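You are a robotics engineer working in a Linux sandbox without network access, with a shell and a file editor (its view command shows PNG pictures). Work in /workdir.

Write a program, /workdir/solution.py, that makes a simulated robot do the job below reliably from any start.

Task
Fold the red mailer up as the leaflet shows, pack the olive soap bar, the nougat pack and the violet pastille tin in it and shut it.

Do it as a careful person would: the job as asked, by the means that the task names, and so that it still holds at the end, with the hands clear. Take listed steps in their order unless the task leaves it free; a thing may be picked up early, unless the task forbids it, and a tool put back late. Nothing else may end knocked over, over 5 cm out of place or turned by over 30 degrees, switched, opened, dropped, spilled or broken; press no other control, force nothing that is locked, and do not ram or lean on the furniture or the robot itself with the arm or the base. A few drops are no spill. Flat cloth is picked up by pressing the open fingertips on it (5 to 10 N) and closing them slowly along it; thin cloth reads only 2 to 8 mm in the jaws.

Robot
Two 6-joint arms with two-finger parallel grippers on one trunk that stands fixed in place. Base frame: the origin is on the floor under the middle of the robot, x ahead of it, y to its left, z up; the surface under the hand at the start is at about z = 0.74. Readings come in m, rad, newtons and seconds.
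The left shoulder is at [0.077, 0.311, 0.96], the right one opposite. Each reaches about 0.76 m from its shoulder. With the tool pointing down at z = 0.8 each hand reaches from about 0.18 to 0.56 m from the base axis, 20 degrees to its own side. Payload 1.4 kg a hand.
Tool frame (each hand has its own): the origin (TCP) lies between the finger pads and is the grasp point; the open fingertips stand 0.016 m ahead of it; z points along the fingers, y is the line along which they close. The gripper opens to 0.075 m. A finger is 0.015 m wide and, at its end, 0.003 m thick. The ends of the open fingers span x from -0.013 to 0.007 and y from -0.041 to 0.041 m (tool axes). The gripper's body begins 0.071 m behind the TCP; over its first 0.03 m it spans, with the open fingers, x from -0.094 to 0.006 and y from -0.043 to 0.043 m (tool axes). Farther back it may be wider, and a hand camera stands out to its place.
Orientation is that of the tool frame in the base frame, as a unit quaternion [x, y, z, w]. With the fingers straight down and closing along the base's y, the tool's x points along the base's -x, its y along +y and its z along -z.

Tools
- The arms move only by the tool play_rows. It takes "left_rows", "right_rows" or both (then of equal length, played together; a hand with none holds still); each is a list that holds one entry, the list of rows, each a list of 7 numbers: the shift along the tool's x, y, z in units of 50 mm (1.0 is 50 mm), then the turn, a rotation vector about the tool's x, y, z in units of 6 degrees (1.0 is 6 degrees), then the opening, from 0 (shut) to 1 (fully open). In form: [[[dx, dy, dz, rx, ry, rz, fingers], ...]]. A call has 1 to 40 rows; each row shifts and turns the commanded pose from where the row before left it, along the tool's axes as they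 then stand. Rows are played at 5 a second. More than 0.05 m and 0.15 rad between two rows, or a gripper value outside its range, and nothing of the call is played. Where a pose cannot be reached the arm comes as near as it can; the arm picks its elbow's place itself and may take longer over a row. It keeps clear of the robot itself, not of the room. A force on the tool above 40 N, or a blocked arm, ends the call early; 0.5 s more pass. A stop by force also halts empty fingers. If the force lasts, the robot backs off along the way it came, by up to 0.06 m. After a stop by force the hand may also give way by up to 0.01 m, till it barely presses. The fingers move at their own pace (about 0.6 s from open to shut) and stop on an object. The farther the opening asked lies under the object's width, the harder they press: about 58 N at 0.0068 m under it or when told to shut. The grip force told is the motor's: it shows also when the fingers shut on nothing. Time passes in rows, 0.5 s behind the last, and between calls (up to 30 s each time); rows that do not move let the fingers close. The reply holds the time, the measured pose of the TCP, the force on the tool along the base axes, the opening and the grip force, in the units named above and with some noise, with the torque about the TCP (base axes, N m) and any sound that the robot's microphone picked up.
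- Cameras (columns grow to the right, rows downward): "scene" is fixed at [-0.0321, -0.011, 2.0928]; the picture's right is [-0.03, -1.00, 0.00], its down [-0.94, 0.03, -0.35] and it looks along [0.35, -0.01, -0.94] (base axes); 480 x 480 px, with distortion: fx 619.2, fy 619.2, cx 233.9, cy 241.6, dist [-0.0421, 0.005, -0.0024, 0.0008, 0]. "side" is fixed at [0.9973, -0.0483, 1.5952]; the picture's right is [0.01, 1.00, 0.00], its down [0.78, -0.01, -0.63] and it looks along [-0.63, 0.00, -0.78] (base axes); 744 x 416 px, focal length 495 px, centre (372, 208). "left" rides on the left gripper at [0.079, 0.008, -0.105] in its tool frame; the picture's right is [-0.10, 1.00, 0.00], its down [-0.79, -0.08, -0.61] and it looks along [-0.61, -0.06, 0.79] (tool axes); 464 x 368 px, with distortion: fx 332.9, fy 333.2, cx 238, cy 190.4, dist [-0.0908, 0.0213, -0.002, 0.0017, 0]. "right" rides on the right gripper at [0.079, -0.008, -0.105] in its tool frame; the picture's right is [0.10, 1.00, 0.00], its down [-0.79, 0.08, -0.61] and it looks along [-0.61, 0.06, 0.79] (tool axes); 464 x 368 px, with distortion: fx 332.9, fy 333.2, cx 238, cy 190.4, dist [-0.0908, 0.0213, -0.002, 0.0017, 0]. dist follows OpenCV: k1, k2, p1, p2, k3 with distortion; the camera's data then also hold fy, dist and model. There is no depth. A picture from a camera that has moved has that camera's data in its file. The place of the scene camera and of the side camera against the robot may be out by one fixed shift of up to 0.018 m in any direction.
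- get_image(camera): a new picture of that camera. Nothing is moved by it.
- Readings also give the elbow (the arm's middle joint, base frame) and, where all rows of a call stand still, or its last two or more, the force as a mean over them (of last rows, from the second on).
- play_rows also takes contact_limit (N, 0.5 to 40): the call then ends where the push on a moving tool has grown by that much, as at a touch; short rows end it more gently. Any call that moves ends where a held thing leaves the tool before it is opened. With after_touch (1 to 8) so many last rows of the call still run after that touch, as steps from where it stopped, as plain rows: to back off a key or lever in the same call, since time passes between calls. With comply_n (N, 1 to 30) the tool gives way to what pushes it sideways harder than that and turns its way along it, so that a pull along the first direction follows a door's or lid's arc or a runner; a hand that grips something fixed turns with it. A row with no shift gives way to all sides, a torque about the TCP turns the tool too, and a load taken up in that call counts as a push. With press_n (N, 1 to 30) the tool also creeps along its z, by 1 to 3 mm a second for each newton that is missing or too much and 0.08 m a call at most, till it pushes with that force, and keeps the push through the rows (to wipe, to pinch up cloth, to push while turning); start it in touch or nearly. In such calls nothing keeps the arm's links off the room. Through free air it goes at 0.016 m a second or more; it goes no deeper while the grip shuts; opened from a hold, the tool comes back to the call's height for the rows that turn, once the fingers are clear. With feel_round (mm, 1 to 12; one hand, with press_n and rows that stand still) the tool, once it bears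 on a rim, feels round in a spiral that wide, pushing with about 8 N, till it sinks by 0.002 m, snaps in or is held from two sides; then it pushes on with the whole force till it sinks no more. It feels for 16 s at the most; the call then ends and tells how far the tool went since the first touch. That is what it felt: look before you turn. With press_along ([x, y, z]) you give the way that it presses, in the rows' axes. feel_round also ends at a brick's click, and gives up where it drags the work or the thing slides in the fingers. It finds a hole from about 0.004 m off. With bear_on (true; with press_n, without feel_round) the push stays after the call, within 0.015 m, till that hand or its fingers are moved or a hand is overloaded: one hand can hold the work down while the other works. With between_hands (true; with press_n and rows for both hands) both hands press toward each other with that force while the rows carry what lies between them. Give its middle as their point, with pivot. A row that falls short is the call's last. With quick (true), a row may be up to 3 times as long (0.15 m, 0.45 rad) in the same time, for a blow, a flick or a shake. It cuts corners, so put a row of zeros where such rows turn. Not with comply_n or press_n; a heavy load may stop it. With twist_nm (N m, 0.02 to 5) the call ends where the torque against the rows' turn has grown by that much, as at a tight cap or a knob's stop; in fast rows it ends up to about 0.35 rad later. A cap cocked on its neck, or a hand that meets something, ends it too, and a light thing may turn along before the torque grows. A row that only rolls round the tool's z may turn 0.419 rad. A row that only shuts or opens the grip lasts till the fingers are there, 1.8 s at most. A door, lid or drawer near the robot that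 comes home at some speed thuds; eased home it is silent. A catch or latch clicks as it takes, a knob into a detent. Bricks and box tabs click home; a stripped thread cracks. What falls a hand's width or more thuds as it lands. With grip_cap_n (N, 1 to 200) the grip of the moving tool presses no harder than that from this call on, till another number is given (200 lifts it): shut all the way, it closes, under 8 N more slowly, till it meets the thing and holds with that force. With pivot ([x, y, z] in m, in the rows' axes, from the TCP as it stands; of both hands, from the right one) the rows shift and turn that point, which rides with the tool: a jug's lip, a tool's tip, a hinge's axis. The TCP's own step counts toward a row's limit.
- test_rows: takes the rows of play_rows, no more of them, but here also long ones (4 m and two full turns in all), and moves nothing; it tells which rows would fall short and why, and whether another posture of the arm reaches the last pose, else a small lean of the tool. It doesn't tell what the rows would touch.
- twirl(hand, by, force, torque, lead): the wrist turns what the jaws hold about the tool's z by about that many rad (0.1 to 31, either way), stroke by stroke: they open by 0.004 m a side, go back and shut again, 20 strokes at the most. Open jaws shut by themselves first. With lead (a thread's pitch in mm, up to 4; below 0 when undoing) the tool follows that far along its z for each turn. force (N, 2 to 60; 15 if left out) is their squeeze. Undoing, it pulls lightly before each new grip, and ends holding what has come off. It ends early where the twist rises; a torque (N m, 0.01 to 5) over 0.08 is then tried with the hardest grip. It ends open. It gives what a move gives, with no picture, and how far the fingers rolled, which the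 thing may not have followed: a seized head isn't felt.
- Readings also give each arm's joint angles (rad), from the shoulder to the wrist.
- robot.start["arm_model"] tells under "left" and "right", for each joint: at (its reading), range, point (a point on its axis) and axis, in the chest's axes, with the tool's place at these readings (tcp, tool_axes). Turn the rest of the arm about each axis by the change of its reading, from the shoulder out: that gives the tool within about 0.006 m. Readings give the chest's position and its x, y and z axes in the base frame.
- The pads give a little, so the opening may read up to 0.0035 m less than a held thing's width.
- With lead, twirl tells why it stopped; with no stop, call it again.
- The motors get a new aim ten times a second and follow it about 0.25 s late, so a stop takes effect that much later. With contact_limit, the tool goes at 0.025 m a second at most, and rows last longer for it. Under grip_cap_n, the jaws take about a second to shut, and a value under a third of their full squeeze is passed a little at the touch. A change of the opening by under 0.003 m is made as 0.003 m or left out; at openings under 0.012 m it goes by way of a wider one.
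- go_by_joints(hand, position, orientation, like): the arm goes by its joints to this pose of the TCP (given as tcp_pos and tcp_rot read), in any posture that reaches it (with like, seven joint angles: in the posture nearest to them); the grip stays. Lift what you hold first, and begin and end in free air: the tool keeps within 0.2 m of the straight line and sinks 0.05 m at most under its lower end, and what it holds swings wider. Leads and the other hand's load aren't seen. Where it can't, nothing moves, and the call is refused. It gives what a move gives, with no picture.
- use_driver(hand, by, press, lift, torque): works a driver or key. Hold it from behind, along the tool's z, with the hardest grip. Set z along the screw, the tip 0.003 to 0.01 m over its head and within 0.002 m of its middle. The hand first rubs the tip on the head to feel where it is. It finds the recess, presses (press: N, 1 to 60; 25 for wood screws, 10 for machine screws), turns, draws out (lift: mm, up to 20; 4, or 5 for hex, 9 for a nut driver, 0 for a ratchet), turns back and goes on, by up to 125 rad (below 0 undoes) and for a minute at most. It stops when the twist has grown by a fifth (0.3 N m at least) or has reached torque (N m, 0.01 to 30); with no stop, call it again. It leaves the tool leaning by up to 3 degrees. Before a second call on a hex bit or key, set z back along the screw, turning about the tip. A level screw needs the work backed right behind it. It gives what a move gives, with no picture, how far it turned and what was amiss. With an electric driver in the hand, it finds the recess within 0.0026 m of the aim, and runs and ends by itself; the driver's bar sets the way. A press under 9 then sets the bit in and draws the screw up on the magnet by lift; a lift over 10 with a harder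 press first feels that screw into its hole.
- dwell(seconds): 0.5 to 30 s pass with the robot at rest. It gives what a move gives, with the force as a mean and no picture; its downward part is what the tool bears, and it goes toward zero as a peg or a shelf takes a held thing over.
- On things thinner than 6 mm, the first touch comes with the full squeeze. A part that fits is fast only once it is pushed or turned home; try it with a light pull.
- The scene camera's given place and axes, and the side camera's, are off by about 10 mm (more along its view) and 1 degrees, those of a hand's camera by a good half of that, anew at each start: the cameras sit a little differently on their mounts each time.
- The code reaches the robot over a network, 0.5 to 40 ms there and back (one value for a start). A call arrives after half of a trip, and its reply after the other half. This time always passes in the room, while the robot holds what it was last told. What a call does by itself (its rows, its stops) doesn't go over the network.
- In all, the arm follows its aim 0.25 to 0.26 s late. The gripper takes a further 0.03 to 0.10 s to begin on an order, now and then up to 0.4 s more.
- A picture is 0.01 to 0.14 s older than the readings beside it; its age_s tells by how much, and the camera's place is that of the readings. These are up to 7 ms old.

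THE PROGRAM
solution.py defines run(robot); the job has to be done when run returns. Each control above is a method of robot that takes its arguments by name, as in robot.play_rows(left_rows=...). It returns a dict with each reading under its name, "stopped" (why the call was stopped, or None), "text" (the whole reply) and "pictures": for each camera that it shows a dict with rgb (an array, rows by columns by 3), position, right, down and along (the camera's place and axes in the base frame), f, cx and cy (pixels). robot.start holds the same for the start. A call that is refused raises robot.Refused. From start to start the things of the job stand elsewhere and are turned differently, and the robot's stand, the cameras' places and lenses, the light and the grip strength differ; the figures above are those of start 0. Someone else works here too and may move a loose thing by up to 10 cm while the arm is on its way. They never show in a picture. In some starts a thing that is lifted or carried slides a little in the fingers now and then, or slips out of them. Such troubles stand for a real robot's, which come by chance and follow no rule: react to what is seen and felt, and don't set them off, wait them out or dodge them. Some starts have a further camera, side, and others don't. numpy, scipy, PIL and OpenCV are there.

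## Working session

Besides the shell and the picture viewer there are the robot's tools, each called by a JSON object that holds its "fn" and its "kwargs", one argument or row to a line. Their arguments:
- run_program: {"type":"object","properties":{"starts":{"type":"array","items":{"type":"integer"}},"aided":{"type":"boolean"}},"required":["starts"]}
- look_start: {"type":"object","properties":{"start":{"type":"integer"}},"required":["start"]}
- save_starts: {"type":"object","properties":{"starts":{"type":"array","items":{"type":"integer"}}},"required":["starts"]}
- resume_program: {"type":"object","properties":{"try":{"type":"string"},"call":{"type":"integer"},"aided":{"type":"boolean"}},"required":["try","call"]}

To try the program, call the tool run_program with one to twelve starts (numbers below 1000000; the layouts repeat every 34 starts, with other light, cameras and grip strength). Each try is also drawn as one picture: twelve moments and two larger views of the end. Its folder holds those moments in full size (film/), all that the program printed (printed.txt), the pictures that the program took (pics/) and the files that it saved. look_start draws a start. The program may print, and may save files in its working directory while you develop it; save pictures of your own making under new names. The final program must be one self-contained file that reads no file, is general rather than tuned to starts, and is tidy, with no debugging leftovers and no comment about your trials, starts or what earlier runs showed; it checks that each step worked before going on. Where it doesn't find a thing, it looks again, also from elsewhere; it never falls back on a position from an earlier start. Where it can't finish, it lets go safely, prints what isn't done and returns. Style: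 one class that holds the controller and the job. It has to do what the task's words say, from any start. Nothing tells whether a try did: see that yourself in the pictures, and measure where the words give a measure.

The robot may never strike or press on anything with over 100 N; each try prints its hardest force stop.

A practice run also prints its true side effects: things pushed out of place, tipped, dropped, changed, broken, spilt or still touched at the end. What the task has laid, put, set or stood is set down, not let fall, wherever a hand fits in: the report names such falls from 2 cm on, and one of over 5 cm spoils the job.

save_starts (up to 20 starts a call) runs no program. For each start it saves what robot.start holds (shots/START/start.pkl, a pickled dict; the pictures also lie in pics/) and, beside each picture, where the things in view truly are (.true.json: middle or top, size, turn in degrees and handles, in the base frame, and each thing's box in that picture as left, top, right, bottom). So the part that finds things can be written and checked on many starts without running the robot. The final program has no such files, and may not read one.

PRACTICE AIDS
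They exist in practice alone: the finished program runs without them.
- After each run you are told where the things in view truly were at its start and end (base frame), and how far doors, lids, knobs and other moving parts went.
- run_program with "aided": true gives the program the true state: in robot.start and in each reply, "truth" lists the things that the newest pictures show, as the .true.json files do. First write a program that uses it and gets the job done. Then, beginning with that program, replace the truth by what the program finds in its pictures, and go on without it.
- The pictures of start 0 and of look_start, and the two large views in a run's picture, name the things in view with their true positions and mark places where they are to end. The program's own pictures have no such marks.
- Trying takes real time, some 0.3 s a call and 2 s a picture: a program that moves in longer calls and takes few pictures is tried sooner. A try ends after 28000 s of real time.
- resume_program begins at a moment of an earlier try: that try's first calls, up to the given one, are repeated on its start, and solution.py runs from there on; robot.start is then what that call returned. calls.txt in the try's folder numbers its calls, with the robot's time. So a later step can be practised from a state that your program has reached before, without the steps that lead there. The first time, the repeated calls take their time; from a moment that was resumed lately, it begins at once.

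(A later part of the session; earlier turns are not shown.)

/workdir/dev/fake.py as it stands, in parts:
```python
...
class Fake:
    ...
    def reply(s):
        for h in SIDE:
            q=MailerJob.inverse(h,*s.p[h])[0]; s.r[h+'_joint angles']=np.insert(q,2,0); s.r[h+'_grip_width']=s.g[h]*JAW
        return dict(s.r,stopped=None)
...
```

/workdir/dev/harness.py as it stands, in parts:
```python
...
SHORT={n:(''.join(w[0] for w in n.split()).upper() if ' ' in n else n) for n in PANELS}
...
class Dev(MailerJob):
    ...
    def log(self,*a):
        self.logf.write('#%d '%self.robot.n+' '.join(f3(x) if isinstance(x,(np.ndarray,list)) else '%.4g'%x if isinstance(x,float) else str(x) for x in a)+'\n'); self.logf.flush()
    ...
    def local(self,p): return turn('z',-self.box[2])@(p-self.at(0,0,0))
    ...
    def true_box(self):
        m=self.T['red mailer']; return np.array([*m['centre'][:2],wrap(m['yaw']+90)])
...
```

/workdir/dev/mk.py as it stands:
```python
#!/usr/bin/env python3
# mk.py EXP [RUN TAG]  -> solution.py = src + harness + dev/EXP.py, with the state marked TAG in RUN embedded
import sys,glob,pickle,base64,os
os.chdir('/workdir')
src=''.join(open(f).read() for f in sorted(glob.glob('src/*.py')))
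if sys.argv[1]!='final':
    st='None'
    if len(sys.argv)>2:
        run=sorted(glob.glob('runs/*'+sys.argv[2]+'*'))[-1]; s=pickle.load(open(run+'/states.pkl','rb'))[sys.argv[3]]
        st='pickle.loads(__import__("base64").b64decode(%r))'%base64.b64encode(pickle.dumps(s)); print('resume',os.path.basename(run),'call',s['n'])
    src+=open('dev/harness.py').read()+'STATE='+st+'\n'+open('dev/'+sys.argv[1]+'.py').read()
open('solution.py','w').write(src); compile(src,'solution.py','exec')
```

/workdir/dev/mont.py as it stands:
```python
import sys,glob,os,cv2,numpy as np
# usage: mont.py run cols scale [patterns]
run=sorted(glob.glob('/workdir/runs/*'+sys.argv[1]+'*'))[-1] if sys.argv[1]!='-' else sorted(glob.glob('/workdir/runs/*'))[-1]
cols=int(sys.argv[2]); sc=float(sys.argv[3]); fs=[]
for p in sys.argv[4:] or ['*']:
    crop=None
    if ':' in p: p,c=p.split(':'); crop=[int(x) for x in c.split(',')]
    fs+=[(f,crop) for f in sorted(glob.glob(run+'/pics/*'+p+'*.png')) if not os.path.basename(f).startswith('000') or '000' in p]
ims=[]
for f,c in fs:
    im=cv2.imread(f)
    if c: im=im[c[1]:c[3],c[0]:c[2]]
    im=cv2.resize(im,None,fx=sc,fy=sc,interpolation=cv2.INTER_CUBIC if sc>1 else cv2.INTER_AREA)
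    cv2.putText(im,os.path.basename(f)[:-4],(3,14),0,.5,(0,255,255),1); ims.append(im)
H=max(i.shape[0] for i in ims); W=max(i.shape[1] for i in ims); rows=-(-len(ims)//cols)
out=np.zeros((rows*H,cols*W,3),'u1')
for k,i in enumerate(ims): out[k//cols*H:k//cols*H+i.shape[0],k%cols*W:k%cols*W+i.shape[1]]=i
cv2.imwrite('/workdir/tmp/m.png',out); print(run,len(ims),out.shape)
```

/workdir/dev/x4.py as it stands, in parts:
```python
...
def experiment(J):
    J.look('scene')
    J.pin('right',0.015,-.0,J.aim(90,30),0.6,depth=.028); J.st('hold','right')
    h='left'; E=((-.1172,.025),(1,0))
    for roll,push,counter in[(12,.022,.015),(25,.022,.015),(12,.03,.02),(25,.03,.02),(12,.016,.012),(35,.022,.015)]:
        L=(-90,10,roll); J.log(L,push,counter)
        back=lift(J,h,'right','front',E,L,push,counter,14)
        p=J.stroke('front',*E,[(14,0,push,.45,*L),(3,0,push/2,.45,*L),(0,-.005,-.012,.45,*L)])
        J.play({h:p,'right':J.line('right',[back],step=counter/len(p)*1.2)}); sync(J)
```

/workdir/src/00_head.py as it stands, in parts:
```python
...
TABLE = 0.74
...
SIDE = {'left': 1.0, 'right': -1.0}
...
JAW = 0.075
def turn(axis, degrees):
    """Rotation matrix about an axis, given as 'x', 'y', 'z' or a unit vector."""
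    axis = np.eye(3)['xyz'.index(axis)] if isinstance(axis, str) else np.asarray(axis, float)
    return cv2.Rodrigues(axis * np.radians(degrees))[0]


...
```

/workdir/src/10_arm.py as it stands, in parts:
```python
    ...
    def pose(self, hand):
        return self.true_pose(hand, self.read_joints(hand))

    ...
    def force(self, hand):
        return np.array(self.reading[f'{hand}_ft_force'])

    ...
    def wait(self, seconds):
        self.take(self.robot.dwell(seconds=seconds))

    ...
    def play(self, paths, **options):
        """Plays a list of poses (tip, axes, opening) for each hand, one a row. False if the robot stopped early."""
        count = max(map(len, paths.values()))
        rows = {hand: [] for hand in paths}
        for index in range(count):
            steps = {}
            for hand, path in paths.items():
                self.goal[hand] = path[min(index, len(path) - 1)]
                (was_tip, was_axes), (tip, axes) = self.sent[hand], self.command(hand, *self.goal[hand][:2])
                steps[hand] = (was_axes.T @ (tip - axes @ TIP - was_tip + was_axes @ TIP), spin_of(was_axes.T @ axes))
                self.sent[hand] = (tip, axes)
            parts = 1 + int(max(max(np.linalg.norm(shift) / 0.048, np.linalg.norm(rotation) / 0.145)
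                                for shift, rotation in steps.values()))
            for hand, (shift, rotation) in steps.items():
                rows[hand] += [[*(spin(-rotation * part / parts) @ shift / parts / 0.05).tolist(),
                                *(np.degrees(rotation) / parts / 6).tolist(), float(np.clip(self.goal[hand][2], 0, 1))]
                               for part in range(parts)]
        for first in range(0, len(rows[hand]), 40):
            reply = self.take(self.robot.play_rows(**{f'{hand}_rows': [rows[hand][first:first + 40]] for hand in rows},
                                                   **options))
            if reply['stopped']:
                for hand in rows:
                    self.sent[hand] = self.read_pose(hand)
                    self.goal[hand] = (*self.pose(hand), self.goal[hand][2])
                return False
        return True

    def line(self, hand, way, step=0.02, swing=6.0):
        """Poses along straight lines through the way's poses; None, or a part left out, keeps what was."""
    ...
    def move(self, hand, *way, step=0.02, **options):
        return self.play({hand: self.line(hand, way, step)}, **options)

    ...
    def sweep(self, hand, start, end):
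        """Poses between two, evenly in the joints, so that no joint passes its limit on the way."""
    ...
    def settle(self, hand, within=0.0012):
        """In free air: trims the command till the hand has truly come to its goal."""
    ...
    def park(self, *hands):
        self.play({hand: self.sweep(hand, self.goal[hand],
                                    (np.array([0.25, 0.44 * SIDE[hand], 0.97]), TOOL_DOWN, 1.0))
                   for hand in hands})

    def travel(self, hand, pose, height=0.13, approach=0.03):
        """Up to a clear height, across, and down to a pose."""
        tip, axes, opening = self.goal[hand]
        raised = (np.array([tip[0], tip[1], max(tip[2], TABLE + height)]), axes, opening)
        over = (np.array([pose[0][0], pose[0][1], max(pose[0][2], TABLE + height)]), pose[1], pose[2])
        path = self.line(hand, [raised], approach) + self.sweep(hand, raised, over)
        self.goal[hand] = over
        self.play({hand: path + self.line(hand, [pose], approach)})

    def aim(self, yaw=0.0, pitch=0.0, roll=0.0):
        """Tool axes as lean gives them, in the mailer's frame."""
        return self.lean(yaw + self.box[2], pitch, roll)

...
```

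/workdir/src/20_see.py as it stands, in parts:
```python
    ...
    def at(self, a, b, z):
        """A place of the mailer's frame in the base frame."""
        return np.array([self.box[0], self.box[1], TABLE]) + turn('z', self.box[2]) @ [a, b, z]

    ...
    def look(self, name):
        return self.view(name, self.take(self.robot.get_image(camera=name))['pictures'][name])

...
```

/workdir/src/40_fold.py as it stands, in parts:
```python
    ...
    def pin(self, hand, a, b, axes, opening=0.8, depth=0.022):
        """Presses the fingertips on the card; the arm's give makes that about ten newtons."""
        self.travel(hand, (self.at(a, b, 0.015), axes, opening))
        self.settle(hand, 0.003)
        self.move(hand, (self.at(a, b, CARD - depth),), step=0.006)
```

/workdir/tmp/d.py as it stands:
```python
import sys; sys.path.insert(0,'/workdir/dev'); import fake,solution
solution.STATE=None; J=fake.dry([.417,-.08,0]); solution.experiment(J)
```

{"fn": "resume_program", "kwargs": {
  "try": "015_start6",
  "call": 31,
  "aided": true
}}

```text
start 6: the program ran to its end; ended at 129 s after 34 calls; force stops 0; side effects: gift mailer is still touched; picture: runs/019_start6/film.png
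truly, at the start (base frame, m): red mailer middle [0.417, -0.08, 0.741], turned -90.0 degrees; olive soap bar middle [0.566, 0.16, 0.748], turned -23.0 degrees; red mailer inside top [0.421, -0.08, 0.743], turned -90.0 degrees; nougat pack middle [0.536, -0.344, 0.748], turned -64.0 degrees; violet pastille tin middle [0.382, 0.238, 0.748], turned -32.0 degrees; red mailer right front ear middle [0.333, -0.194, 0.741], turned to -0.0 degrees (shut 90.0, open 0.0); red mailer front wall middle [0.332, -0.08, 0.741], turned to 0.0 degrees (shut 90.0, open 0.0); red mailer left front ear middle [0.333, 0.034, 0.741], turned to -0.0 degrees (shut 90.0, open 0.0); red mailer right outer wall middle [0.417, -0.205, 0.741], turned to -0.0 degrees (shut 90.0, open 0.0); red mailer right wall top middle [0.417, -0.24, 0.741], turned to 0.0 degrees (shut 90.0, open 0.0); red mailer left wall top middle [0.417, 0.08, 0.741], turned to 0.0 degrees (shut 90.0, open 0.0); red mailer left inner wall middle [0.417, 0.114, 0.741], turned to 0.0 degrees (shut 90.0, open 0.0); red mailer left outer wall middle [0.417, 0.045, 0.741], turned to -0.0 degrees (shut 90.0, open 0.0); red mailer right inner wall middle [0.417, -0.274, 0.741], turned to 0.0 degrees (shut 90.0, open 0.0); red mailer right back ear middle [0.501, -0.194, 0.741], turned to 0.0 degrees (shut 90.0, open 0.0); red mailer back wall middle [0.503, -0.08, 0.741], turned to -0.0 degrees (shut 90.0, open 0.0)
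truly, at the end (base frame, m): red mailer middle [0.423, -0.076, 0.741], turned -90.0 degrees; olive soap bar middle [0.566, 0.16, 0.748], turned -23.0 degrees; red mailer inside top [0.427, -0.076, 0.743], turned -90.0 degrees; nougat pack middle [0.536, -0.344, 0.748], turned -64.0 degrees; violet pastille tin middle [0.382, 0.238, 0.748], turned -32.0 degrees; red mailer back wall middle [0.509, -0.076, 0.741], turned to 0.0 degrees (shut 90.0, open 0.0); red mailer front wall middle [0.338, -0.076, 0.742], turned to 0.0 degrees (shut 90.0, open 0.0); red mailer left front ear middle [0.34, 0.038, 0.742], turned to 0.0 degrees (shut 90.0, open 0.0); red mailer right outer wall middle [0.423, -0.201, 0.742], turned to 0.0 degrees (shut 90.0, open 0.0); red mailer right back ear middle [0.507, -0.19, 0.742], turned to 0.0 degrees (shut 90.0, open 0.0); red mailer left outer wall middle [0.424, 0.049, 0.741], turned to 0.0 degrees (shut 90.0, open 0.0); red mailer left back ear middle [0.508, 0.038, 0.742], turned to 0.0 degrees (shut 90.0, open 0.0); red mailer right front ear middle [0.339, -0.189, 0.742], turned to 0.0 degrees (shut 90.0, open 0.0); red mailer lid middle [0.593, -0.076, 0.741], turned to -0.0 degrees (shut 90.0, open 0.0); red mailer right wall top middle [0.423, -0.236, 0.742], turned to -0.0 degrees (shut 90.0, open 0.0); red mailer left wall top middle [0.424, 0.084, 0.742], turned to -0.0 degrees (shut 90.0, open 0.0)
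truly, parts that move: red mailer right front ear turns from 90 (shut) to 0 (open) degrees: -0 at the start, -0 to -0 on the way, 0 at the end; red mailer front wall turns from 90 (shut) to 0 (open) degrees: 0 at the start, 0 to 0 on the way, 0 at the end; red mailer left front ear turns from 90 (shut) to 0 (open) degrees: -0 at the start, -0 to -0 on the way, 0 at the end; red mailer right outer wall turns from 90 (shut) to 0 (open) degrees: -0 at the start, -0 to -0 on the way, 0 at the end; red mailer right wall top turns from 90 (shut) to 0 (open) degrees: 0 at the start, 0 to 0 on the way, -0 at the end; red mailer left wall top turns from 90 (shut) to 0 (open) degrees: 0 at the start, 0 to 0 on the way, -0 at the end; red mailer left inner wall turns from 90 (shut) to 0 (open) degrees: 0 at the start, 0 to 0 on the way, 0 at the end; red mailer left outer wall turns from 90 (shut) to 0 (open) degrees: -0 at the start, -0 to -0 on the way, 0 at the end
```

```bash
cd /workdir; dev/lg
```

```text
== runs/019_start6
#35 hold r at [16 1.8 6.1] err [1 1.8 31.1] F [-9.2 -3.7 18.9] w 43.5
#35 (-90, 10, 12) .022 .015
#36 STOP None ['left hand out of reach, approached as far as the arm can: row 20 (row 20: the arm would meet the other arm; short by .041 m and .087 rad)']
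#38 STOP None ['left hand out of reach, approached as far as the arm can: row 8 (row 8: the arm would meet the other arm; short by .004 m and .0 rad)']
#38 pushed l at [-67.1 57.6 91] err [9.3 33.9 96.6] F [-4.1 1.5 -.6] w 34.3
#38 r at [15.7 2.1 6.3] err [15.7 2.1 31.3] F [1.3 -4.3 15.4] w 44
#38 = M [.418 -.079 .741] 0 t0 
#39 lifted l at [-65.6 59 95.4] err [11.8 33.4 80.4] F [-.7 -.1 -1.3] w 34.3
#39 = M [.419 -.079 .741] 0 t0 
#40 (-90, 10, 25) .022 .015
#43 pushed l at [-59.5 57.5 85.2] err [15.7 33 86.5] F [-1.4 1.7 -.5] w 34.3
#43 r at [14.8 .5 6.7] err [20.4 3.4 31.7] F [.5 -5.3 15.3] w 44
#43 = M [.421 -.077 .741] 0 t0 
#44 lifted l at [-62.2 60 102.1] err [16.5 33.8 83.7] F [.4 -.3 -.8] w 34.3
#44 = M [.421 -.077 .741] 0 t0 
#45 (-90, 10, 12) .03 .02
#48 STOP None ['left hand out of reach, approached as far as the arm can: row 10 (row 10: the arm would meet the other arm; short by .004 m and .0 rad)']
#48 pushed l at [-69.5 58.5 82.7] err [-1.1 34.7 88.3] F [-4.5 2.8 -.1] w 34.3
#48 r at [14.6 .2 6.4] err [26.1 3.2 31.4] F [3 -3.5 16] w 44
#48 = M [.422 -.077 .741] 0 t0 
#49 STOP None ['left hand out of reach, approached as far as the arm can: row 2 (row 2: the arm would meet the other arm; short by .003 m and .0 rad)']
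#49 lifted l at [-69.5 58.6 82.3] err [.2 33 69.3] F [-4.4 4 .6] w 34.3
#49 = M [.422 -.077 .741] 0 t0 
#50 (-90, 10, 25) .03 .02
#53 pushed l at [-56.7 55.5 69.5] err [10.5 31 70.7] F [-1.7 2.4 -.1] w 34.3
#53 r at [15.5 -.1 7] err [28.1 3.9 32] F [2.5 -3.5 14.6] w 44
#53 = M [.423 -.076 .741] 0 t0 
#54 lifted l at [-60.6 58.4 80.2] err [10.3 32.2 63.6] F [.4 .2 -2.6] w 34.3
#54 = M [.423 -.076 .741] 0 t0 
#55 (-90, 10, 12) .016 .012
#58 pushed l at [-72.4 51.4 63] err [10 27.6 68.7] F [-1.1 2.5 -.2] w 34.3
#58 r at [17.2 .1 6.2] err [21.7 4 31.2] F [-1.2 -3.3 15.2] w 44
#58 = M [.423 -.076 .741] 0 t0 
#59 lifted l at [-73.3 53.8 80.3] err [10 28.2 63.9] F [0 -.5 -.7] w 34.3
#59 = M [.423 -.076 .741] 0 t0 
#60 (-90, 10, 35) .022 .015
#63 pushed l at [-64.9 55.5 72] err [10.1 30.4 69.9] F [-1.1 2.4 .5] w 34.3
#63 r at [17 0 6.7] err [24.6 4 31.7] F [4.2 -4.8 13.7] w 44
#63 = M [.423 -.076 .741] 0 t0 
#64 lifted l at [-69.2 56.8 84.1] err [10.9 30.2 63.1] F [-.5 0 -1] w 34.3
#64 = M [.423 -.076 .741] 0 t0 
```

```bash
cd /workdir; python3 - <<'E'
s=open('src/10_arm.py').read()
s=s.replace("""            if reply['stopped']:
""","""            if reply['stopped'] or 'out of reach' in reply['text']:
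""")
s=s.replace('''        """Up to a clear height, across, and down to a pose."""
        tip, axes, opening = self.goal[hand]
        raised = (np.array([tip[0], tip[1], max(tip[2], TABLE + height)]), axes, opening)
        over = (np.array([pose[0][0], pose[0][1], max(pose[0][2], TABLE + height)]), pose[1], pose[2])
        path = self.line(hand, [raised], approach) + self.sweep(hand, raised, over)
        self.goal[hand] = over
        self.play({hand: path + self.line(hand, [pose], approach)})
''','''        """Up to a clear height, across on the hand's own side, and down to a pose."""
        tip, axes, opening = self.goal[hand]
        raised = (np.array([tip[0], tip[1], max(tip[2], TABLE + height)]), axes, opening)
        over = np.array([pose[0][0], pose[0][1], max(pose[0][2], TABLE + height)])
        beside = (over + [0, SIDE[hand] * min(0.1, np.linalg.norm(over - raised[0]) / 2), 0], *pose[1:])
        path = self.line(hand, [raised], approach) + self.sweep(hand, raised, beside)
        self.goal[hand] = beside
        return self.play({hand: path + self.line(hand, [(over,), pose], approach)})
''')
open('src/10_arm.py','w').write(s)
s=open('dev/x4.py').read()
s=s.replace("J.pin('right',0.015,-.0,J.aim(90,30),0.6,depth=.028)","J.pin('right',0.03,-.0,J.aim(90,30,8),0.5,depth=.026)")
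s=s.replace("g=.45","g=.35").replace(",.45,",",.35,").replace("[(12,.022,.015),(25,.022,.015),(12,.03,.02),(25,.03,.02),(12,.016,.012),(35,.022,.015)]","[(18,.022,.015),(28,.022,.015),(18,.03,.02),(28,.03,.02),(18,.016,.012)]").replace("L=(-90,10,roll)","L=(-90,20,roll)")
open('dev/x4.py','w').write(s)
E
python3 dev/mk.py x4 015_start6 cal && python3 tmp/d.py | grep -v '^ *$' | head -20
```

```text
resume 015_start6 call 31
hold table=30 room_l=20 room_r=20
pushed table=30 room_l=20
lifted table=30
pushed plat=32 table=30
lifted table=30
pushed arms=33 plat=34 table=30
lifted arms=34 table=30
pushed plat=32 table=30
lifted table=30
pushed plat=34 table=30
lifted table=30
```

{"fn": "resume_program", "kwargs": {
  "try": "015_start6",
  "call": 31,
  "aided": true
}}

```text
start 6: the program ran to its end; ended at 126 s after 35 calls; force stops 0; side effects: gift mailer is still touched; picture: runs/020_start6/film.png
truly, at the start (base frame, m): red mailer middle [0.417, -0.08, 0.741], turned -90.0 degrees; olive soap bar middle [0.566, 0.16, 0.748], turned -23.0 degrees; red mailer inside top [0.421, -0.08, 0.743], turned -90.0 degrees; nougat pack middle [0.536, -0.344, 0.748], turned -64.0 degrees; violet pastille tin middle [0.382, 0.238, 0.748], turned -32.0 degrees; red mailer right front ear middle [0.333, -0.194, 0.741], turned to -0.0 degrees (shut 90.0, open 0.0); red mailer front wall middle [0.332, -0.08, 0.741], turned to 0.0 degrees (shut 90.0, open 0.0); red mailer left front ear middle [0.333, 0.034, 0.741], turned to -0.0 degrees (shut 90.0, open 0.0); red mailer right outer wall middle [0.417, -0.205, 0.741], turned to -0.0 degrees (shut 90.0, open 0.0); red mailer right wall top middle [0.417, -0.24, 0.741], turned to 0.0 degrees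 (shut 90.0, open 0.0); red mailer left wall top middle [0.417, 0.08, 0.741], turned to 0.0 degrees (shut 90.0, open 0.0); red mailer left inner wall middle [0.417, 0.114, 0.741], turned to 0.0 degrees (shut 90.0, open 0.0); red mailer left outer wall middle [0.417, 0.045, 0.741], turned to -0.0 degrees (shut 90.0, open 0.0); red mailer right inner wall middle [0.417, -0.274, 0.741], turned to 0.0 degrees (shut 90.0, open 0.0); red mailer right back ear middle [0.501, -0.194, 0.741], turned to 0.0 degrees (shut 90.0, open 0.0); red mailer back wall middle [0.503, -0.08, 0.741], turned to -0.0 degrees (shut 90.0, open 0.0)
truly, at the end (base frame, m): red mailer middle [0.43, -0.073, 0.742], turned -94.0 degrees; olive soap bar middle [0.566, 0.16, 0.748], turned -23.0 degrees; red mailer inside top [0.434, -0.074, 0.743], turned -94.0 degrees; nougat pack middle [0.536, -0.344, 0.748], turned -64.0 degrees; violet pastille tin middle [0.382, 0.238, 0.748], turned -32.0 degrees; red mailer front wall middle [0.345, -0.068, 0.742], turned to 0.0 degrees (shut 90.0, open 0.0); red mailer back wall middle [0.516, -0.079, 0.742], turned to 0.0 degrees (shut 90.0, open 0.0); red mailer left front ear middle [0.354, 0.046, 0.742], turned to 0.0 degrees (shut 90.0, open 0.0); red mailer right back ear middle [0.507, -0.193, 0.742], turned to 0.0 degrees (shut 90.0, open 0.0); red mailer right outer wall middle [0.422, -0.198, 0.742], turned to 0.0 degrees (shut 90.0, open 0.0); red mailer left back ear middle [0.522, 0.034, 0.742], turned to 0.0 degrees (shut 90.0, open 0.0); red mailer left outer wall middle [0.439, 0.051, 0.742], turned to 0.0 degrees (shut 90.0, open 0.0); red mailer lid middle [0.6, -0.085, 0.742], turned to -0.0 degrees (shut 90.0, open 0.0); red mailer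 right front ear middle [0.339, -0.181, 0.742], turned to 0.0 degrees (shut 90.0, open 0.0); red mailer right wall top middle [0.42, -0.233, 0.742], turned to -0.0 degrees (shut 90.0, open 0.0); red mailer right lid wing middle [0.593, -0.19, 0.742], turned to 0.0 degrees (shut 90.0, open 0.0)
truly, parts that move: red mailer right front ear turns from 90 (shut) to 0 (open) degrees: -0 at the start, -0 to -0 on the way, 0 at the end; red mailer front wall turns from 90 (shut) to 0 (open) degrees: 0 at the start, -0.1 to 0 on the way, 0 at the end; red mailer left front ear turns from 90 (shut) to 0 (open) degrees: -0 at the start, -0 to -0 on the way, 0 at the end; red mailer right outer wall turns from 90 (shut) to 0 (open) degrees: -0 at the start, -0 to -0 on the way, 0 at the end; red mailer right wall top turns from 90 (shut) to 0 (open) degrees: 0 at the start, 0 to 0 on the way, -0 at the end; red mailer left wall top turns from 90 (shut) to 0 (open) degrees: 0 at the start, 0 to 0 on the way, -0 at the end; red mailer left inner wall turns from 90 (shut) to 0 (open) degrees: 0 at the start, 0 to 0 on the way, 0 at the end; red mailer left outer wall turns from 90 (shut) to 0 (open) degrees: -0 at the start, -0 to -0 on the way, 0 at the end
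```

```bash
cd /workdir; dev/lg
```

```text
== runs/020_start6
#36 hold r at [31.8 2.2 8.5] err [1.8 2.2 31.5] F [-3.7 -2.3 11.5] w 36.5
#36 (-90, 20, 18) .022 .015
#40 pushed l at [-112.3 32.2 3.9] err [-33 9.4 8.4] F [-9.5 7 15.2] w 26.7
#40 r at [31.4 2.6 7.9] err [16.4 2.6 30.9] F [-.4 -3.1 10.6] w 36.7
#40 = M [.417 -.08 .742] 0 t0 
#41 lifted l at [-98 32.5 8.1] err [-16.5 6.1 -7.2] F [-2.6 2.3 .7] w 26.5
#41 = M [.421 -.078 .742] -1 t0 
#42 (-90, 20, 28) .022 .015
#45 pushed l at [-111.5 33.3 7.4] err [-33.1 9.5 9.2] F [-14.4 7.9 20.3] w 26.7
#45 r at [28.2 1.9 7] err [18.7 3.5 30] F [.2 -3.2 10.6] w 36.7
#45 = M [.421 -.078 .742] -1 t0 
#46 lifted l at [-87.7 26.3 17.6] err [-5.4 -.8 .4] F [-1.3 1.8 2.3] w 26.2
#46 = M [.422 -.077 .742] -1 t0 
#47 (-90, 20, 18) .03 .02
#50 pushed l at [-110.3 32.4 2.9] err [-38.9 9.6 7.4] F [-10.2 5.9 16.1] w 27
#50 r at [28.5 1.6 7.1] err [25 4.2 30.1] F [4.1 -1.3 9.5] w 37
#50 = M [.422 -.077 .742] -1 t0 
#51 lifted l at [-95.8 33.5 6.8] err [-22.1 7.1 -6.5] F [-2.8 -.4 .7] w 26.5
#51 = M [.428 -.075 .741] -3 t0 
#52 (-90, 20, 28) .03 .02
#56 pushed l at [-112.2 31.3 6.7] err [-41.7 7.6 8.5] F [-15 11.6 20] w 26.7
#56 r at [25.7 1.2 6.5] err [28.9 6.1 29.5] F [2.4 -2.3 9.3] w 37
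#56 = M [.429 -.074 .741] -4 t0 
#57 lifted l at [-81 25.6 19.5] err [-6.4 -1.5 4.1] F [-.9 .9 2.8] w 26.2
#57 = M [.429 -.074 .741] -4 t0 
#58 (-90, 20, 18) .016 .012
#64 pushed l at [-111.2 31.2 4.1] err [-25.8 8.4 8.6] F [-9.2 5.9 13.1] w 26.7
#64 r at [25.8 1 7] err [21 5.9 30] F [2.2 -2.5 10.5] w 37
#64 = M [.429 -.074 .742] -4 t0 
#65 lifted l at [-102.5 31.4 8.2] err [-15.2 5 -8.5] F [-1.2 -.3 -.3] w 26.5
#65 = M [.43 -.074 .741] -4 t0 
```

```bash
cd /workdir; cat > dev/x4.py <<'E'
def sync(J):
    if not hasattr(J,'dry'): J.box=J.true_box()
def experiment(J):
    J.look('scene'); o='right'; h='left'
    J.pin(o,0.025,-.0,J.aim(90,30,6),0.5,depth=.03); J.st('hold',o)
    for roll,pitch,push,counter in[(15,10,.022,.015),(15,10,.03,.02),(25,10,.03,.02)]:
        g=.4; R=J.aim(-90,pitch,roll); J.log(roll,pitch,push,counter)
        off=-g*JAW/2*R[:,1]*np.sign(R[0,1])   # outer finger from centre
        P=lambda k,z:(J.at(-.1172+k,.025,z)-off,R,g)
        def st(t):
            p=J.local(J.pose(h)[0]+off); m=J.T['red mailer']
            J.log(t,'tip',np.round((p-[-.1172,.025,0])*1000,1),'cmd',np.round((J.local(J.goal[h][0]+off)-[-.1172,.025,0])*1000),'F',J.force(h),'M',round((m['centre'][0]-J.box[0])*1000),m['tilt'],'ang',J.T['front']['now'])
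        J.travel(h,P(-.005,.010),height=.02 if J.goal[h][0][2]<.8 else .1); J.settle(h); st('over')
        J.move(h,P(-.005,-.010),step=.004); st('down')
        J.move(h,P(-.005,-.002),step=.004); st('ease')
        J.move(h,P(.008,-.001),step=.003); st('push1')
        t,Ro,w=J.goal[o]; d=turn('z',J.box[2])@[1,0,0]
        J.play({h:J.line(h,[P(push,0)],step=(push-.008)/5),o:J.line(o,[(t-d*counter,)],step=counter/5)}); st('push2')
        for z in (.008,.014,.020,.026):
            J.move(h,P(push,z),step=.004); st('up')
            if J.T['front']['now']>8: break
        J.play({h:J.line(h,[P(push/2,.01),P(-.01,.012)],step=.006),o:J.line(o,[(t,)],step=.004)}); sync(J)
E
python3 dev/mk.py x4 015_start6 cal
```

```text
resume 015_start6 call 31
```

{"fn": "resume_program", "kwargs": {
  "try": "015_start6",
  "call": 31,
  "aided": true
}}

```text
start 6: the program ran to its end; ended at 118 s after 39 calls; force stops 0; side effects: gift mailer is still touched; picture: runs/021_start6/film.png
truly, at the start (base frame, m): red mailer middle [0.417, -0.08, 0.741], turned -90.0 degrees; olive soap bar middle [0.566, 0.16, 0.748], turned -23.0 degrees; red mailer inside top [0.421, -0.08, 0.743], turned -90.0 degrees; nougat pack middle [0.536, -0.344, 0.748], turned -64.0 degrees; violet pastille tin middle [0.382, 0.238, 0.748], turned -32.0 degrees; red mailer right front ear middle [0.333, -0.194, 0.741], turned to -0.0 degrees (shut 90.0, open 0.0); red mailer front wall middle [0.332, -0.08, 0.741], turned to 0.0 degrees (shut 90.0, open 0.0); red mailer left front ear middle [0.333, 0.034, 0.741], turned to -0.0 degrees (shut 90.0, open 0.0); red mailer right outer wall middle [0.417, -0.205, 0.741], turned to -0.0 degrees (shut 90.0, open 0.0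); red mailer right wall top middle [0.417, -0.24, 0.741], turned to 0.0 degrees (shut 90.0, open 0.0); red mailer left wall top middle [0.417, 0.08, 0.741], turned to 0.0 degrees (shut 90.0, open 0.0); red mailer left inner wall middle [0.417, 0.114, 0.741], turned to 0.0 degrees (shut 90.0, open 0.0); red mailer left outer wall middle [0.417, 0.045, 0.741], turned to -0.0 degrees (shut 90.0, open 0.0); red mailer right inner wall middle [0.417, -0.274, 0.741], turned to 0.0 degrees (shut 90.0, open 0.0); red mailer right back ear middle [0.501, -0.194, 0.741], turned to 0.0 degrees (shut 90.0, open 0.0); red mailer back wall middle [0.503, -0.08, 0.741], turned to -0.0 degrees (shut 90.0, open 0.0)
truly, at the end (base frame, m): red mailer middle [0.429, -0.075, 0.741], turned -91.0 degrees; olive soap bar middle [0.566, 0.16, 0.748], turned -23.0 degrees; red mailer inside top [0.433, -0.075, 0.743], turned -91.0 degrees; nougat pack middle [0.536, -0.344, 0.748], turned -64.0 degrees; violet pastille tin middle [0.382, 0.238, 0.748], turned -32.0 degrees; red mailer front wall middle [0.343, -0.073, 0.742], turned to 0.9 degrees (shut 90.0, open 0.0); red mailer back wall middle [0.514, -0.077, 0.741], turned to 0.0 degrees (shut 90.0, open 0.0); red mailer left front ear middle [0.347, 0.041, 0.742], turned to 0.0 degrees (shut 90.0, open 0.0); red mailer right back ear middle [0.51, -0.191, 0.742], turned to 0.0 degrees (shut 90.0, open 0.0); red mailer right outer wall middle [0.425, -0.2, 0.742], turned to 0.0 degrees (shut 90.0, open 0.0); red mailer left back ear middle [0.516, 0.037, 0.742], turned to 0.0 degrees (shut 90.0, open 0.0); red mailer left outer wall middle [0.432, 0.05, 0.742], turned to 0.1 degrees (shut 90.0, open 0.0); red mailer lid middle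 [0.598, -0.079, 0.741], turned to -0.0 degrees (shut 90.0, open 0.0); red mailer right front ear middle [0.342, -0.187, 0.742], turned to 0.0 degrees (shut 90.0, open 0.0); red mailer right wall top middle [0.424, -0.235, 0.742], turned to -0.0 degrees (shut 90.0, open 0.0); red mailer left wall top middle [0.433, 0.085, 0.742], turned to -0.0 degrees (shut 90.0, open 0.0)
truly, parts that move: red mailer right front ear turns from 90 (shut) to 0 (open) degrees: -0 at the start, -0 to -0 on the way, 0 at the end; red mailer front wall turns from 90 (shut) to 0 (open) degrees: 0 at the start, 0 to 1.9 on the way, 0.9 at the end; red mailer left front ear turns from 90 (shut) to 0 (open) degrees: -0 at the start, -0 to -0 on the way, 0 at the end; red mailer right outer wall turns from 90 (shut) to 0 (open) degrees: -0 at the start, -0 to 0.1 on the way, 0 at the end; red mailer right wall top turns from 90 (shut) to 0 (open) degrees: 0 at the start, 0 to 0 on the way, -0 at the end; red mailer left wall top turns from 90 (shut) to 0 (open) degrees: 0 at the start, 0 to 0 on the way, -0 at the end; red mailer left inner wall turns from 90 (shut) to 0 (open) degrees: 0 at the start, 0 to 0 on the way, 0 at the end; red mailer left outer wall turns from 90 (shut) to 0 (open) degrees: -0 at the start, -0 to 0.3 on the way, 0.1 at the end
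```

```bash
cd /workdir; dev/lg
```

```text
== runs/021_start6
#34 hold r at [26.5 3.3 7.7] err [1.5 3.3 34.7] F [-5.3 -2.4 14.1] w 36.5
#34 15 10 .022 .015
#35 STOP None ['left hand out of reach, approached as far as the arm can: row 19 (row 19: the arm would meet the other arm; short by .007 m and .0 rad)']
#35 over tip [-5.8 7.5 97.3] cmd [-6 8 97] F [-.5 2.9 -.8] M 2 0 ang -0
#36 down tip [-3.4 -.3 1.7] cmd [-5 0 -10] F [-2.6 6.5 7.6] M 2 0 ang -0
#37 ease tip [-2.6 -0 2.5] cmd [-5 0 -2] F [-1.1 2.2 1.9] M 2 0 ang -0
#38 push1 tip [1.6 -.4 2.1] cmd [8 0 -1] F [-2.9 -.6 .8] M 2 0 ang -0
#39 push2 tip [3.6 .6 1.1] cmd [22 0 0] F [-6.1 2.8 3.4] M 2 0 ang -0
#40 up tip [5.7 1.8 2.3] cmd [22 0 8] F [-3.2 1.9 -.7] M 5 0 ang .4
#41 up tip [6.5 2.1 4.4] cmd [22 0 14] F [-1.9 -.3 -1.6] M 5 0 ang 1.6
#42 up tip [12.4 3.9 11.5] cmd [22 0 20] F [.2 -1.4 -1.8] M 5 0 ang 1
#43 up tip [20 .1 22.7] cmd [22 0 26] F [1.5 -5 -3.3] M 5 0 ang 1
#44 15 10 .03 .02
#48 over tip [-4.9 .4 9.6] cmd [-5 0 10] F [-1.2 1.4 .3] M 0 0 ang 1
#49 down tip [-4.8 -.8 2] cmd [-5 0 -10] F [.7 -2.9 7.5] M 0 0 ang 1
#50 ease tip [-4.2 -.3 2] cmd [-5 0 -2] F [.3 -2.3 4] M 1 0 ang 1
#51 push1 tip [1.4 1.2 1.9] cmd [8 0 -1] F [-3 2.7 3] M 1 0 ang 1
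#52 push2 tip [7.7 .2 .9] cmd [30 0 0] F [-4.7 2.4 3.4] M 5 0 ang .8
#53 up tip [7.3 1.8 2] cmd [30 0 8] F [-2.6 -1.4 .2] M 5 0 ang .8
#54 up tip [8 6.1 3.2] cmd [30 0 14] F [-3 -1.5 -.3] M 5 0 ang .8
#55 up tip [23.3 6.4 14.1] cmd [30 0 20] F [2.3 -4.3 -2.2] M 5 0 ang .7
#56 up tip [27.3 1.5 21.9] cmd [30 0 26] F [-.2 1.6 -2.1] M 5 0 ang .7
#57 25 10 .03 .02
#61 over tip [-4.6 -1.4 10.5] cmd [-5 0 10] F [0 -.3 .9] M 0 0 ang .7
#62 down tip [-4.9 -1.3 2.3] cmd [-5 0 -10] F [-1.3 1.5 7.3] M 0 0 ang .7
#63 ease tip [-4.7 -1.6 3.6] cmd [-5 0 -2] F [1.2 -5 .3] M 0 0 ang .7
#64 push1 tip [1.7 -.7 3.3] cmd [8 0 -1] F [-2.9 3.4 3.3] M 1 0 ang .3
#65 push2 tip [3.3 .3 2.2] cmd [30 -0 0] F [-7.3 3.1 7.5] M 1 0 ang .1
#66 up tip [3.8 1.4 2.2] cmd [30 -0 8] F [-6.9 2.5 1.7] M 1 0 ang .2
#67 up tip [5.9 2.1 3.3] cmd [30 -0 14] F [-4.6 .4 -.2] M 4 0 ang .7
#68 up tip [5.7 2.5 4.9] cmd [30 -0 20] F [-3.9 -.9 -2.6] M 4 0 ang 1.9
#69 up tip [21.6 3.5 18.6] cmd [30 -0 26] F [.3 -.4 -2.4] M 4 0 ang .9
```

```bash
cd /workdir; cat dev/x2.py; ls runs; sed 's/\[0\./[./g; s/ 0\./ ./g; s/-0\./-./g; s/  */ /g' runs/015_start6/log.txt | cut -c1-150 | head -60
```

```text
def experiment(J):
    J.calibrate(); J.mark('cal'); J.look('scene')
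    J.hold('right',0,-.05,J.aim(0,10)); J.st('hold','right'); J.mark('held')
    h='left'; edge=.2238; first=True
    for roll,depth,zp in [(30,.018,-.004),(30,.010,-.004),(30,.018,-.010),(15,.018,-.004),(15,.010,-.004),(15,.018,-.010),(5,.018,-.004),(5,.010,-.004),(5,.018,-.010),(45,.018,-.004),(45,.010,-.010)]:
        R=J.aim(0,0,-roll); off=R@[0,.0375,0]; low=np.sin(np.radians(roll))*.0025
        m=J.true_box(); e=edge+(m[1]-J.box[1])
        P=lambda b,z:(J.at(0,b,z+low)-off,R,1.0)
        if first: J.travel(h,P(e+.008,.008)); first=False
        else: J.move(h,P(e+.012,.02),P(e+.008,.008))
        J.settle(h)
        J.move(h,P(e+.008,zp),P(e-depth,zp),step=.004); p=J.local(J.pose(h)[0]+J.pose(h)[1]@[0,.0375,0]); F=J.force(h)
        J.move(h,P(e-depth,.018),step=.003); p2=J.local(J.pose(h)[0]+J.pose(h)[1]@[0,.0375,0])
        J.log(roll,depth,zp,'pushed',np.round((p[1:]-[e,0])*1000,1),F,'lifted',np.round((p2[1:]-[e,0])*1000,1),J.force(h)); J.ang()
        J.move(h,P(e-depth/2,.004),P(e+.012,.006),step=.006)
003_start0
004_start0
005_start0
006_start0
007_start6
008_start6
009_start6
010_start6
011_start6
012_start0
012_start22
012_start6
013_start0
013_start13
013_start6
014_start0
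014_start6
015_start6
016_start6
017_start6
018_start6
019_start6
020_start6
021_start6
#31 MARK cal
#35 hold r at [.5 -50 4.4] err [.5 -0 23.4] F [-3.9 -1.6 13] w 0
#35 MARK held
#38 30 .018 -.004 pushed [-1.9 1.6] [1 4.4 4.2] lifted [-2.9 13] [1.4 3 -1.3]
#38 = M [.417 -.08 .741] 0 t0 LI=2 LO=2 LT=2
#44 30 .01 -.004 pushed [-1.5 1.8] [-3.6 3.2 5.4] lifted [-2.8 14.6] [3 1.9 -.9]
#44 = M [.417 -.08 .741] 0 t0 LI=2 LO=4 LT=2
#50 30 .018 -.01 pushed [4 .5] [-1.7 7.5 9.2] lifted [-4.7 13.1] [3.4 .3 -4.1]
#50 = M [.417 -.081 .741] 0 t0 LI=2 LO=4 LT=2
#56 15 .018 -.004 pushed [-2.5 1.1] [-3.4 5.2 2.7] lifted [-3.4 12.1] [5.7 .8 -1.5]
#56 = M [.417 -.081 .741] 0 t0 LI=2 LO=4 LT=2
#60 15 .01 -.004 pushed [.3 1.3] [-.4 2.5 3.1] lifted [-2 11.4] [.7 .9 -1.3]
#60 = M [.417 -.081 .741] 0 t0 LI=2 LO=4 LT=2
#67 15 .018 -.01 pushed [2.1 .4] [-2.3 5.4 4.5] lifted [-4.1 18.1] [6.4 -.4 -2.2]
#67 = M [.417 -.081 .741] 0 t0 LI=3 LO=6 LT=4
#74 5 .018 -.004 pushed [-1.2 .4] [-2.1 3.1 3.8] lifted [-2 11.2] [-.3 1.9 -1.2]
#74 = M [.417 -.081 .741] 0 t0 LI=2 LO=4 LT=2
#81 5 .01 -.004 pushed [-1.1 1.5] [-2.4 3.6 .1] lifted [-2.4 17.1] [.9 1.5 -.6]
#81 = M [.417 -.081 .741] 0 t0 LI=2 LO=6 LT=3
#88 5 .018 -.01 pushed [-1.7 -.4] [-1.8 4.9 4.8] lifted [-2.5 14.8] [.5 2.7 -1]
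#88 = M [.417 -.081 .741] 0 t0 LI=2 LO=5 LT=3
#93 45 .018 -.004 pushed [-7.1 2.6] [-.8 5.5 4.6] lifted [-8.1 11.5] [1.4 1.9 -1.4]
#93 = M [.418 -.081 .741] 0 t0 LI=2 LO=4 LT=3
#97 45 .01 -.01 pushed [4.5 1.7] [-3.8 7.5 8.9] lifted [-5.4 13.9] [.6 .1 -.2]
#97 = M [.418 -.081 .741] 0 t0 LI=2 LO=5 LT=2
```

```bash
cd /workdir; cat > dev/x4.py <<'E'
def sync(J):
    if not hasattr(J,'dry'): J.box=J.true_box()
def trial(J,h,o,panel,edge,inward,R,push,counter,zs,step,g=.4,keep=False):
    u=turn('z',J.box[2])@[*inward,0]; off=-g*JAW/2*R[:,1]*np.sign(R[:,1]@u); e=np.array([*edge,0]); iw=np.array([*inward,0])
    P=lambda k,z:(J.at(*(e+k*iw)[:2],z)-off,R,g)
    def st(t):
        if hasattr(J,'dry'): return J.st(t)
        p=J.local(J.pose(h)[0]+off)-e; m=J.T['red mailer']
        J.log(t,'tip %.1f %.1f'%(p@iw*1000,p[2]*1000),'F %.1f %.1f'%(J.force(h)@u,J.force(h)[2]),'M %.0f'%((np.array(m['centre'])-J.at(0,0,0))@u*1000),' '.join(SHORT[k]+'=%.1f'%J.T[k]['now'] for k in panel if k in J.fresh))
    J.travel(h,P(-.004,.010),height=.04); J.settle(h)
    J.move(h,P(-.004,-.008),P(-.004,-.002),step=.004)
    t,Ro,w=J.goal[o]
    J.play({h:J.line(h,[P(push,-.001)],step=(push+.004)/6),o:[(t,Ro,w)]*2+J.line(o,[(t-u*counter,)],step=counter/4+1e-5)}); st(' push')
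    for k,z in zs:
        J.move(h,P(push+k,z),step=step); st(' up%.0f'%(z*1000))
    if keep: return
    J.play({h:J.line(h,[P(push/2,.01),P(-.012,.012)],step=.006),o:J.line(o,[(t,)],step=.004)})
    J.move(h,P(-.012,.025),P(.015,.025),P(.015,-.008),step=.015); J.wait(3); J.move(h,P(.015,.02),step=.015); sync(J)
def experiment(J):
    J.look('scene'); o='right'; h='left'
    J.pin(o,0.025,-.0,J.aim(90,30,6),0.5,depth=.03); J.st('hold',o)
    for roll,push,counter,zs,step in[(15,.018,.012,[(0,.012),(0,.02)],.004),(15,.018,.012,[(0,.024)],.03),(5,.018,.012,[(0,.024)],.03),(15,.032,.022,[(0,.026)],.03),(30,.018,.012,[(0,.024)],.03)]:
        J.log('front',roll,push,step); trial(J,h,o,['front'],(-.1172,.025),(1,0),J.aim(-90,0,roll),push,counter,zs,step,g=.4 if roll>10 else .7)
    J.park(h); J.pin(o,-0.085,0.0,J.aim(0,0,10),0,depth=.03)
    J.log('ear'); trial(J,h,o,['left front ear','front'],(-.08,.1401),(0,-1),J.aim(0,0,-20),.018,.01,[(0,.012),(0,.02),(.002,.028)],.004)
    J.pin(o,0,0.0,J.aim(0,10),0,depth=.03)
    J.log('side'); trial(J,h,o,['left outer','left top','left inner'],(0,.2238),(0,-1),J.aim(0,0,-20),.016,.008,[(0,.02),(.003,.035),(.008,.05),(.017,.07),(.03,.09)],.004,keep=True); J.look('side'); J.look('left')
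E
python3 dev/mk.py x4 015_start6 cal;  python3 tmp/d.py | grep -v '^ *$' | grep -E "arms|plat|room" | head -20
```

```text
resume 015_start6 call 31
hold table=27 room_l=20 room_r=20
 push table=26 room_l=20
 push arms=13 table=26
 up24 arms=6 table=26
 push arms=10 table=26
 up26 arms=21 table=26
 push arms=28 plat=28 table=26
 push arms=19 plat=33 table=26 room_l=20
```

```bash
cd /workdir; sed -i 's/J.pin(o,0.025,-.0,J.aim(90,30,6),0.5/J.pin(o,0.035,-.0,J.aim(90,30,6),0.6/; s/(5,.018,.012/(9,.018,.012/; s/g=.4 if roll>10 else .7/g=.4 if roll>10 else .55/' dev/x4.py; python3 dev/mk.py x4 015_start6 cal;  python3 tmp/d.py | grep -v '^ *$' | grep -E "arms|plat|room" | head -20
```

```text
resume 015_start6 call 31
hold table=27 room_l=20 room_r=20
 push table=27 room_l=20
 push arms=29 table=27
 up24 arms=23 table=27
 push arms=24 table=26
 up26 arms=30 table=26
 push arms=33 plat=28 table=26
 push arms=16 plat=33 table=27 room_l=20
```

{"fn": "resume_program", "kwargs": {
  "try": "015_start6",
  "call": 31,
  "aided": true
}}

```text
start 6: the program ran to its end; ended at 201 s after 80 calls; force stops 0; side effects: gift mailer is still touched; picture: runs/022_start6/film.png
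truly, at the start (base frame, m): red mailer middle [0.417, -0.08, 0.741], turned -90.0 degrees; olive soap bar middle [0.566, 0.16, 0.748], turned -23.0 degrees; red mailer inside top [0.421, -0.08, 0.743], turned -90.0 degrees; nougat pack middle [0.536, -0.344, 0.748], turned -64.0 degrees; violet pastille tin middle [0.382, 0.238, 0.748], turned -32.0 degrees; red mailer right front ear middle [0.333, -0.194, 0.741], turned to -0.0 degrees (shut 90.0, open 0.0); red mailer front wall middle [0.332, -0.08, 0.741], turned to 0.0 degrees (shut 90.0, open 0.0); red mailer left front ear middle [0.333, 0.034, 0.741], turned to -0.0 degrees (shut 90.0, open 0.0); red mailer right outer wall middle [0.417, -0.205, 0.741], turned to -0.0 degrees (shut 90.0, open 0.0); red mailer right wall top middle [0.417, -0.24, 0.741], turned to 0.0 degrees (shut 90.0, open 0.0); red mailer left wall top middle [0.417, 0.08, 0.741], turned to 0.0 degrees (shut 90.0, open 0.0); red mailer left inner wall middle [0.417, 0.114, 0.741], turned to 0.0 degrees (shut 90.0, open 0.0); red mailer left outer wall middle [0.417, 0.045, 0.741], turned to -0.0 degrees (shut 90.0, open 0.0); red mailer right inner wall middle [0.417, -0.274, 0.741], turned to 0.0 degrees (shut 90.0, open 0.0); red mailer right back ear middle [0.501, -0.194, 0.741], turned to 0.0 degrees (shut 90.0, open 0.0); red mailer back wall middle [0.503, -0.08, 0.741], turned to -0.0 degrees (shut 90.0, open 0.0)
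truly, at the end (base frame, m): red mailer middle [0.433, -0.072, 0.741], turned -93.0 degrees; olive soap bar middle [0.566, 0.16, 0.748], turned -23.0 degrees; red mailer inside top [0.437, -0.072, 0.743], turned -93.0 degrees; nougat pack middle [0.536, -0.344, 0.748], turned -64.0 degrees; violet pastille tin middle [0.382, 0.238, 0.748], turned -32.0 degrees; red mailer front wall middle [0.348, -0.066, 0.742], turned to 0.0 degrees (shut 90.0, open 0.0); red mailer back wall middle [0.519, -0.077, 0.742], turned to 0.0 degrees (shut 90.0, open 0.0); red mailer left wall top middle [0.442, 0.088, 0.743], turned to -0.5 degrees (shut 90.0, open 0.0); red mailer left inner wall middle [0.444, 0.122, 0.744], turned to -0.1 degrees (shut 90.0, open 0.0); red mailer left outer wall middle [0.44, 0.053, 0.742], turned to 1.6 degrees (shut 90.0, open 0.0); red mailer right outer wall middle [0.426, -0.196, 0.742], turned to 0.1 degrees (shut 90.0, open 0.0); red mailer left back ear middle [0.524, 0.037, 0.742], turned to 0.0 degrees (shut 90.0, open 0.0); red mailer left front ear middle [0.356, 0.047, 0.742], turned to 0.0 degrees (shut 90.0, open 0.0); red mailer right back ear middle [0.51, -0.19, 0.742], turned to 0.0 degrees (shut 90.0, open 0.0); red mailer right front ear middle [0.342, -0.18, 0.742], turned to 0.0 degrees (shut 90.0, open 0.0); red mailer right wall top middle [0.424, -0.231, 0.742], turned to -0.0 degrees (shut 90.0, open 0.0)
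truly, parts that move: red mailer right front ear turns from 90 (shut) to 0 (open) degrees: -0 at the start, -0 to -0 on the way, 0 at the end; red mailer front wall turns from 90 (shut) to 0 (open) degrees: 0 at the start, 0 to 5.5 on the way, 0 at the end; red mailer left front ear turns from 90 (shut) to 0 (open) degrees: -0 at the start, -0 to 9.3 on the way, 0 at the end; red mailer right outer wall turns from 90 (shut) to 0 (open) degrees: -0 at the start, -0 to 0.6 on the way, 0.1 at the end; red mailer right wall top turns from 90 (shut) to 0 (open) degrees: 0 at the start, 0 to 0 on the way, -0 at the end; red mailer left wall top turns from 90 (shut) to 0 (open) degrees: 0 at the start, -0.5 to 12.4 on the way, -0.5 at the end; red mailer left inner wall turns from 90 (shut) to 0 (open) degrees: 0 at the start, -0.1 to 11.5 on the way, -0.1 at the end; red mailer left outer wall turns from 90 (shut) to 0 (open) degrees: -0 at the start, -0 to 16.6 on the way, 1.6 at the end
```

```bash
cd /workdir; dev/lg;  python3 dev/mont.py - 2 1 side:150,20,600,388 left
```

```text
== runs/022_start6
#34 hold r at [36.6 3.6 8.1] err [1.6 3.6 35.1] F [-6.8 -3.4 15.1] w 43.5
#34 front 15 .018 .004
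#37 push tip 2.2 .6 F -3.9 2.2 M 2 front=-.0
#38 up12 tip 3.2 4.1 F -2.2 -.8 M 3 front=-.0
#39 up20 tip 5.0 11.4 F -1.9 -1.3 M 5 front=0.6
#43 front 15 .018 .03
#47 push tip 1.4 1.1 F -4.6 2.8 M 0 front=-.0
#48 up24 tip 10.2 17.7 F .1 -3.5 M 4 front=1.1
#52 front 9 .018 .03
#57 push tip .7 -.3 F -7.0 2.0 M 1 front=-.0
#58 up24 tip 2.7 11.9 F -1.1 -2.6 M 2 front=3.6
#62 front 15 .032 .03
#66 push tip 2.5 -.2 F -7.8 4.7 M 0 front=-.0
#67 up26 tip 4.7 7.9 F -4.9 -3.0 M 2 front=5.5
#71 front 30 .018 .03
#76 push tip 5.3 2.0 F -3.4 3.3 M 5 front=-.0
#77 up24 tip 12.1 19.1 F 1.8 -2.2 M 5 front=-.0
#84 ear
#89 push tip 3.3 .4 F -5.3 4.2 M 1 LFE=-.0 front=-.0
#90 up12 tip 3.2 3.1 F -4.3 -.6 M 1 LFE=1.2 front=-.0
#91 up20 tip 4.1 10.3 F -3.2 -1.1 M 1 LFE=9.3 front=-.0
#92 up28 tip 15.7 21.8 F .1 -4.1 M 1 LFE=0.0 front=-.0
#98 side
#104 push tip 1.9 .9 F -3.7 4.4 M 0 LO=0.0 LT=-.0 LI=-.0
#105 up20 tip 1.8 11.0 F -1.4 -1.7 M 0 LO=2.9 LT=1.2 LI=1.0
#106 up35 tip 4.4 26.1 F -1.9 -2.5 M 0 LO=5.9 LT=4.9 LI=4.5
#107 up50 tip 9.1 41.9 F -3.4 -1.3 M 0 LO=9.7 LT=8.6 LI=8.0
#108 up70 tip 19.6 62.8 F -2.3 -.4 M 0 LO=16.6 LT=12.4 LI=11.5
#109 up90 tip 41.6 83.2 F -.7 -1.1 M 0 LO=1.6 LT=-.5 LI=-.1
/workdir/runs/022_start6 2 (368, 928, 3)
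```

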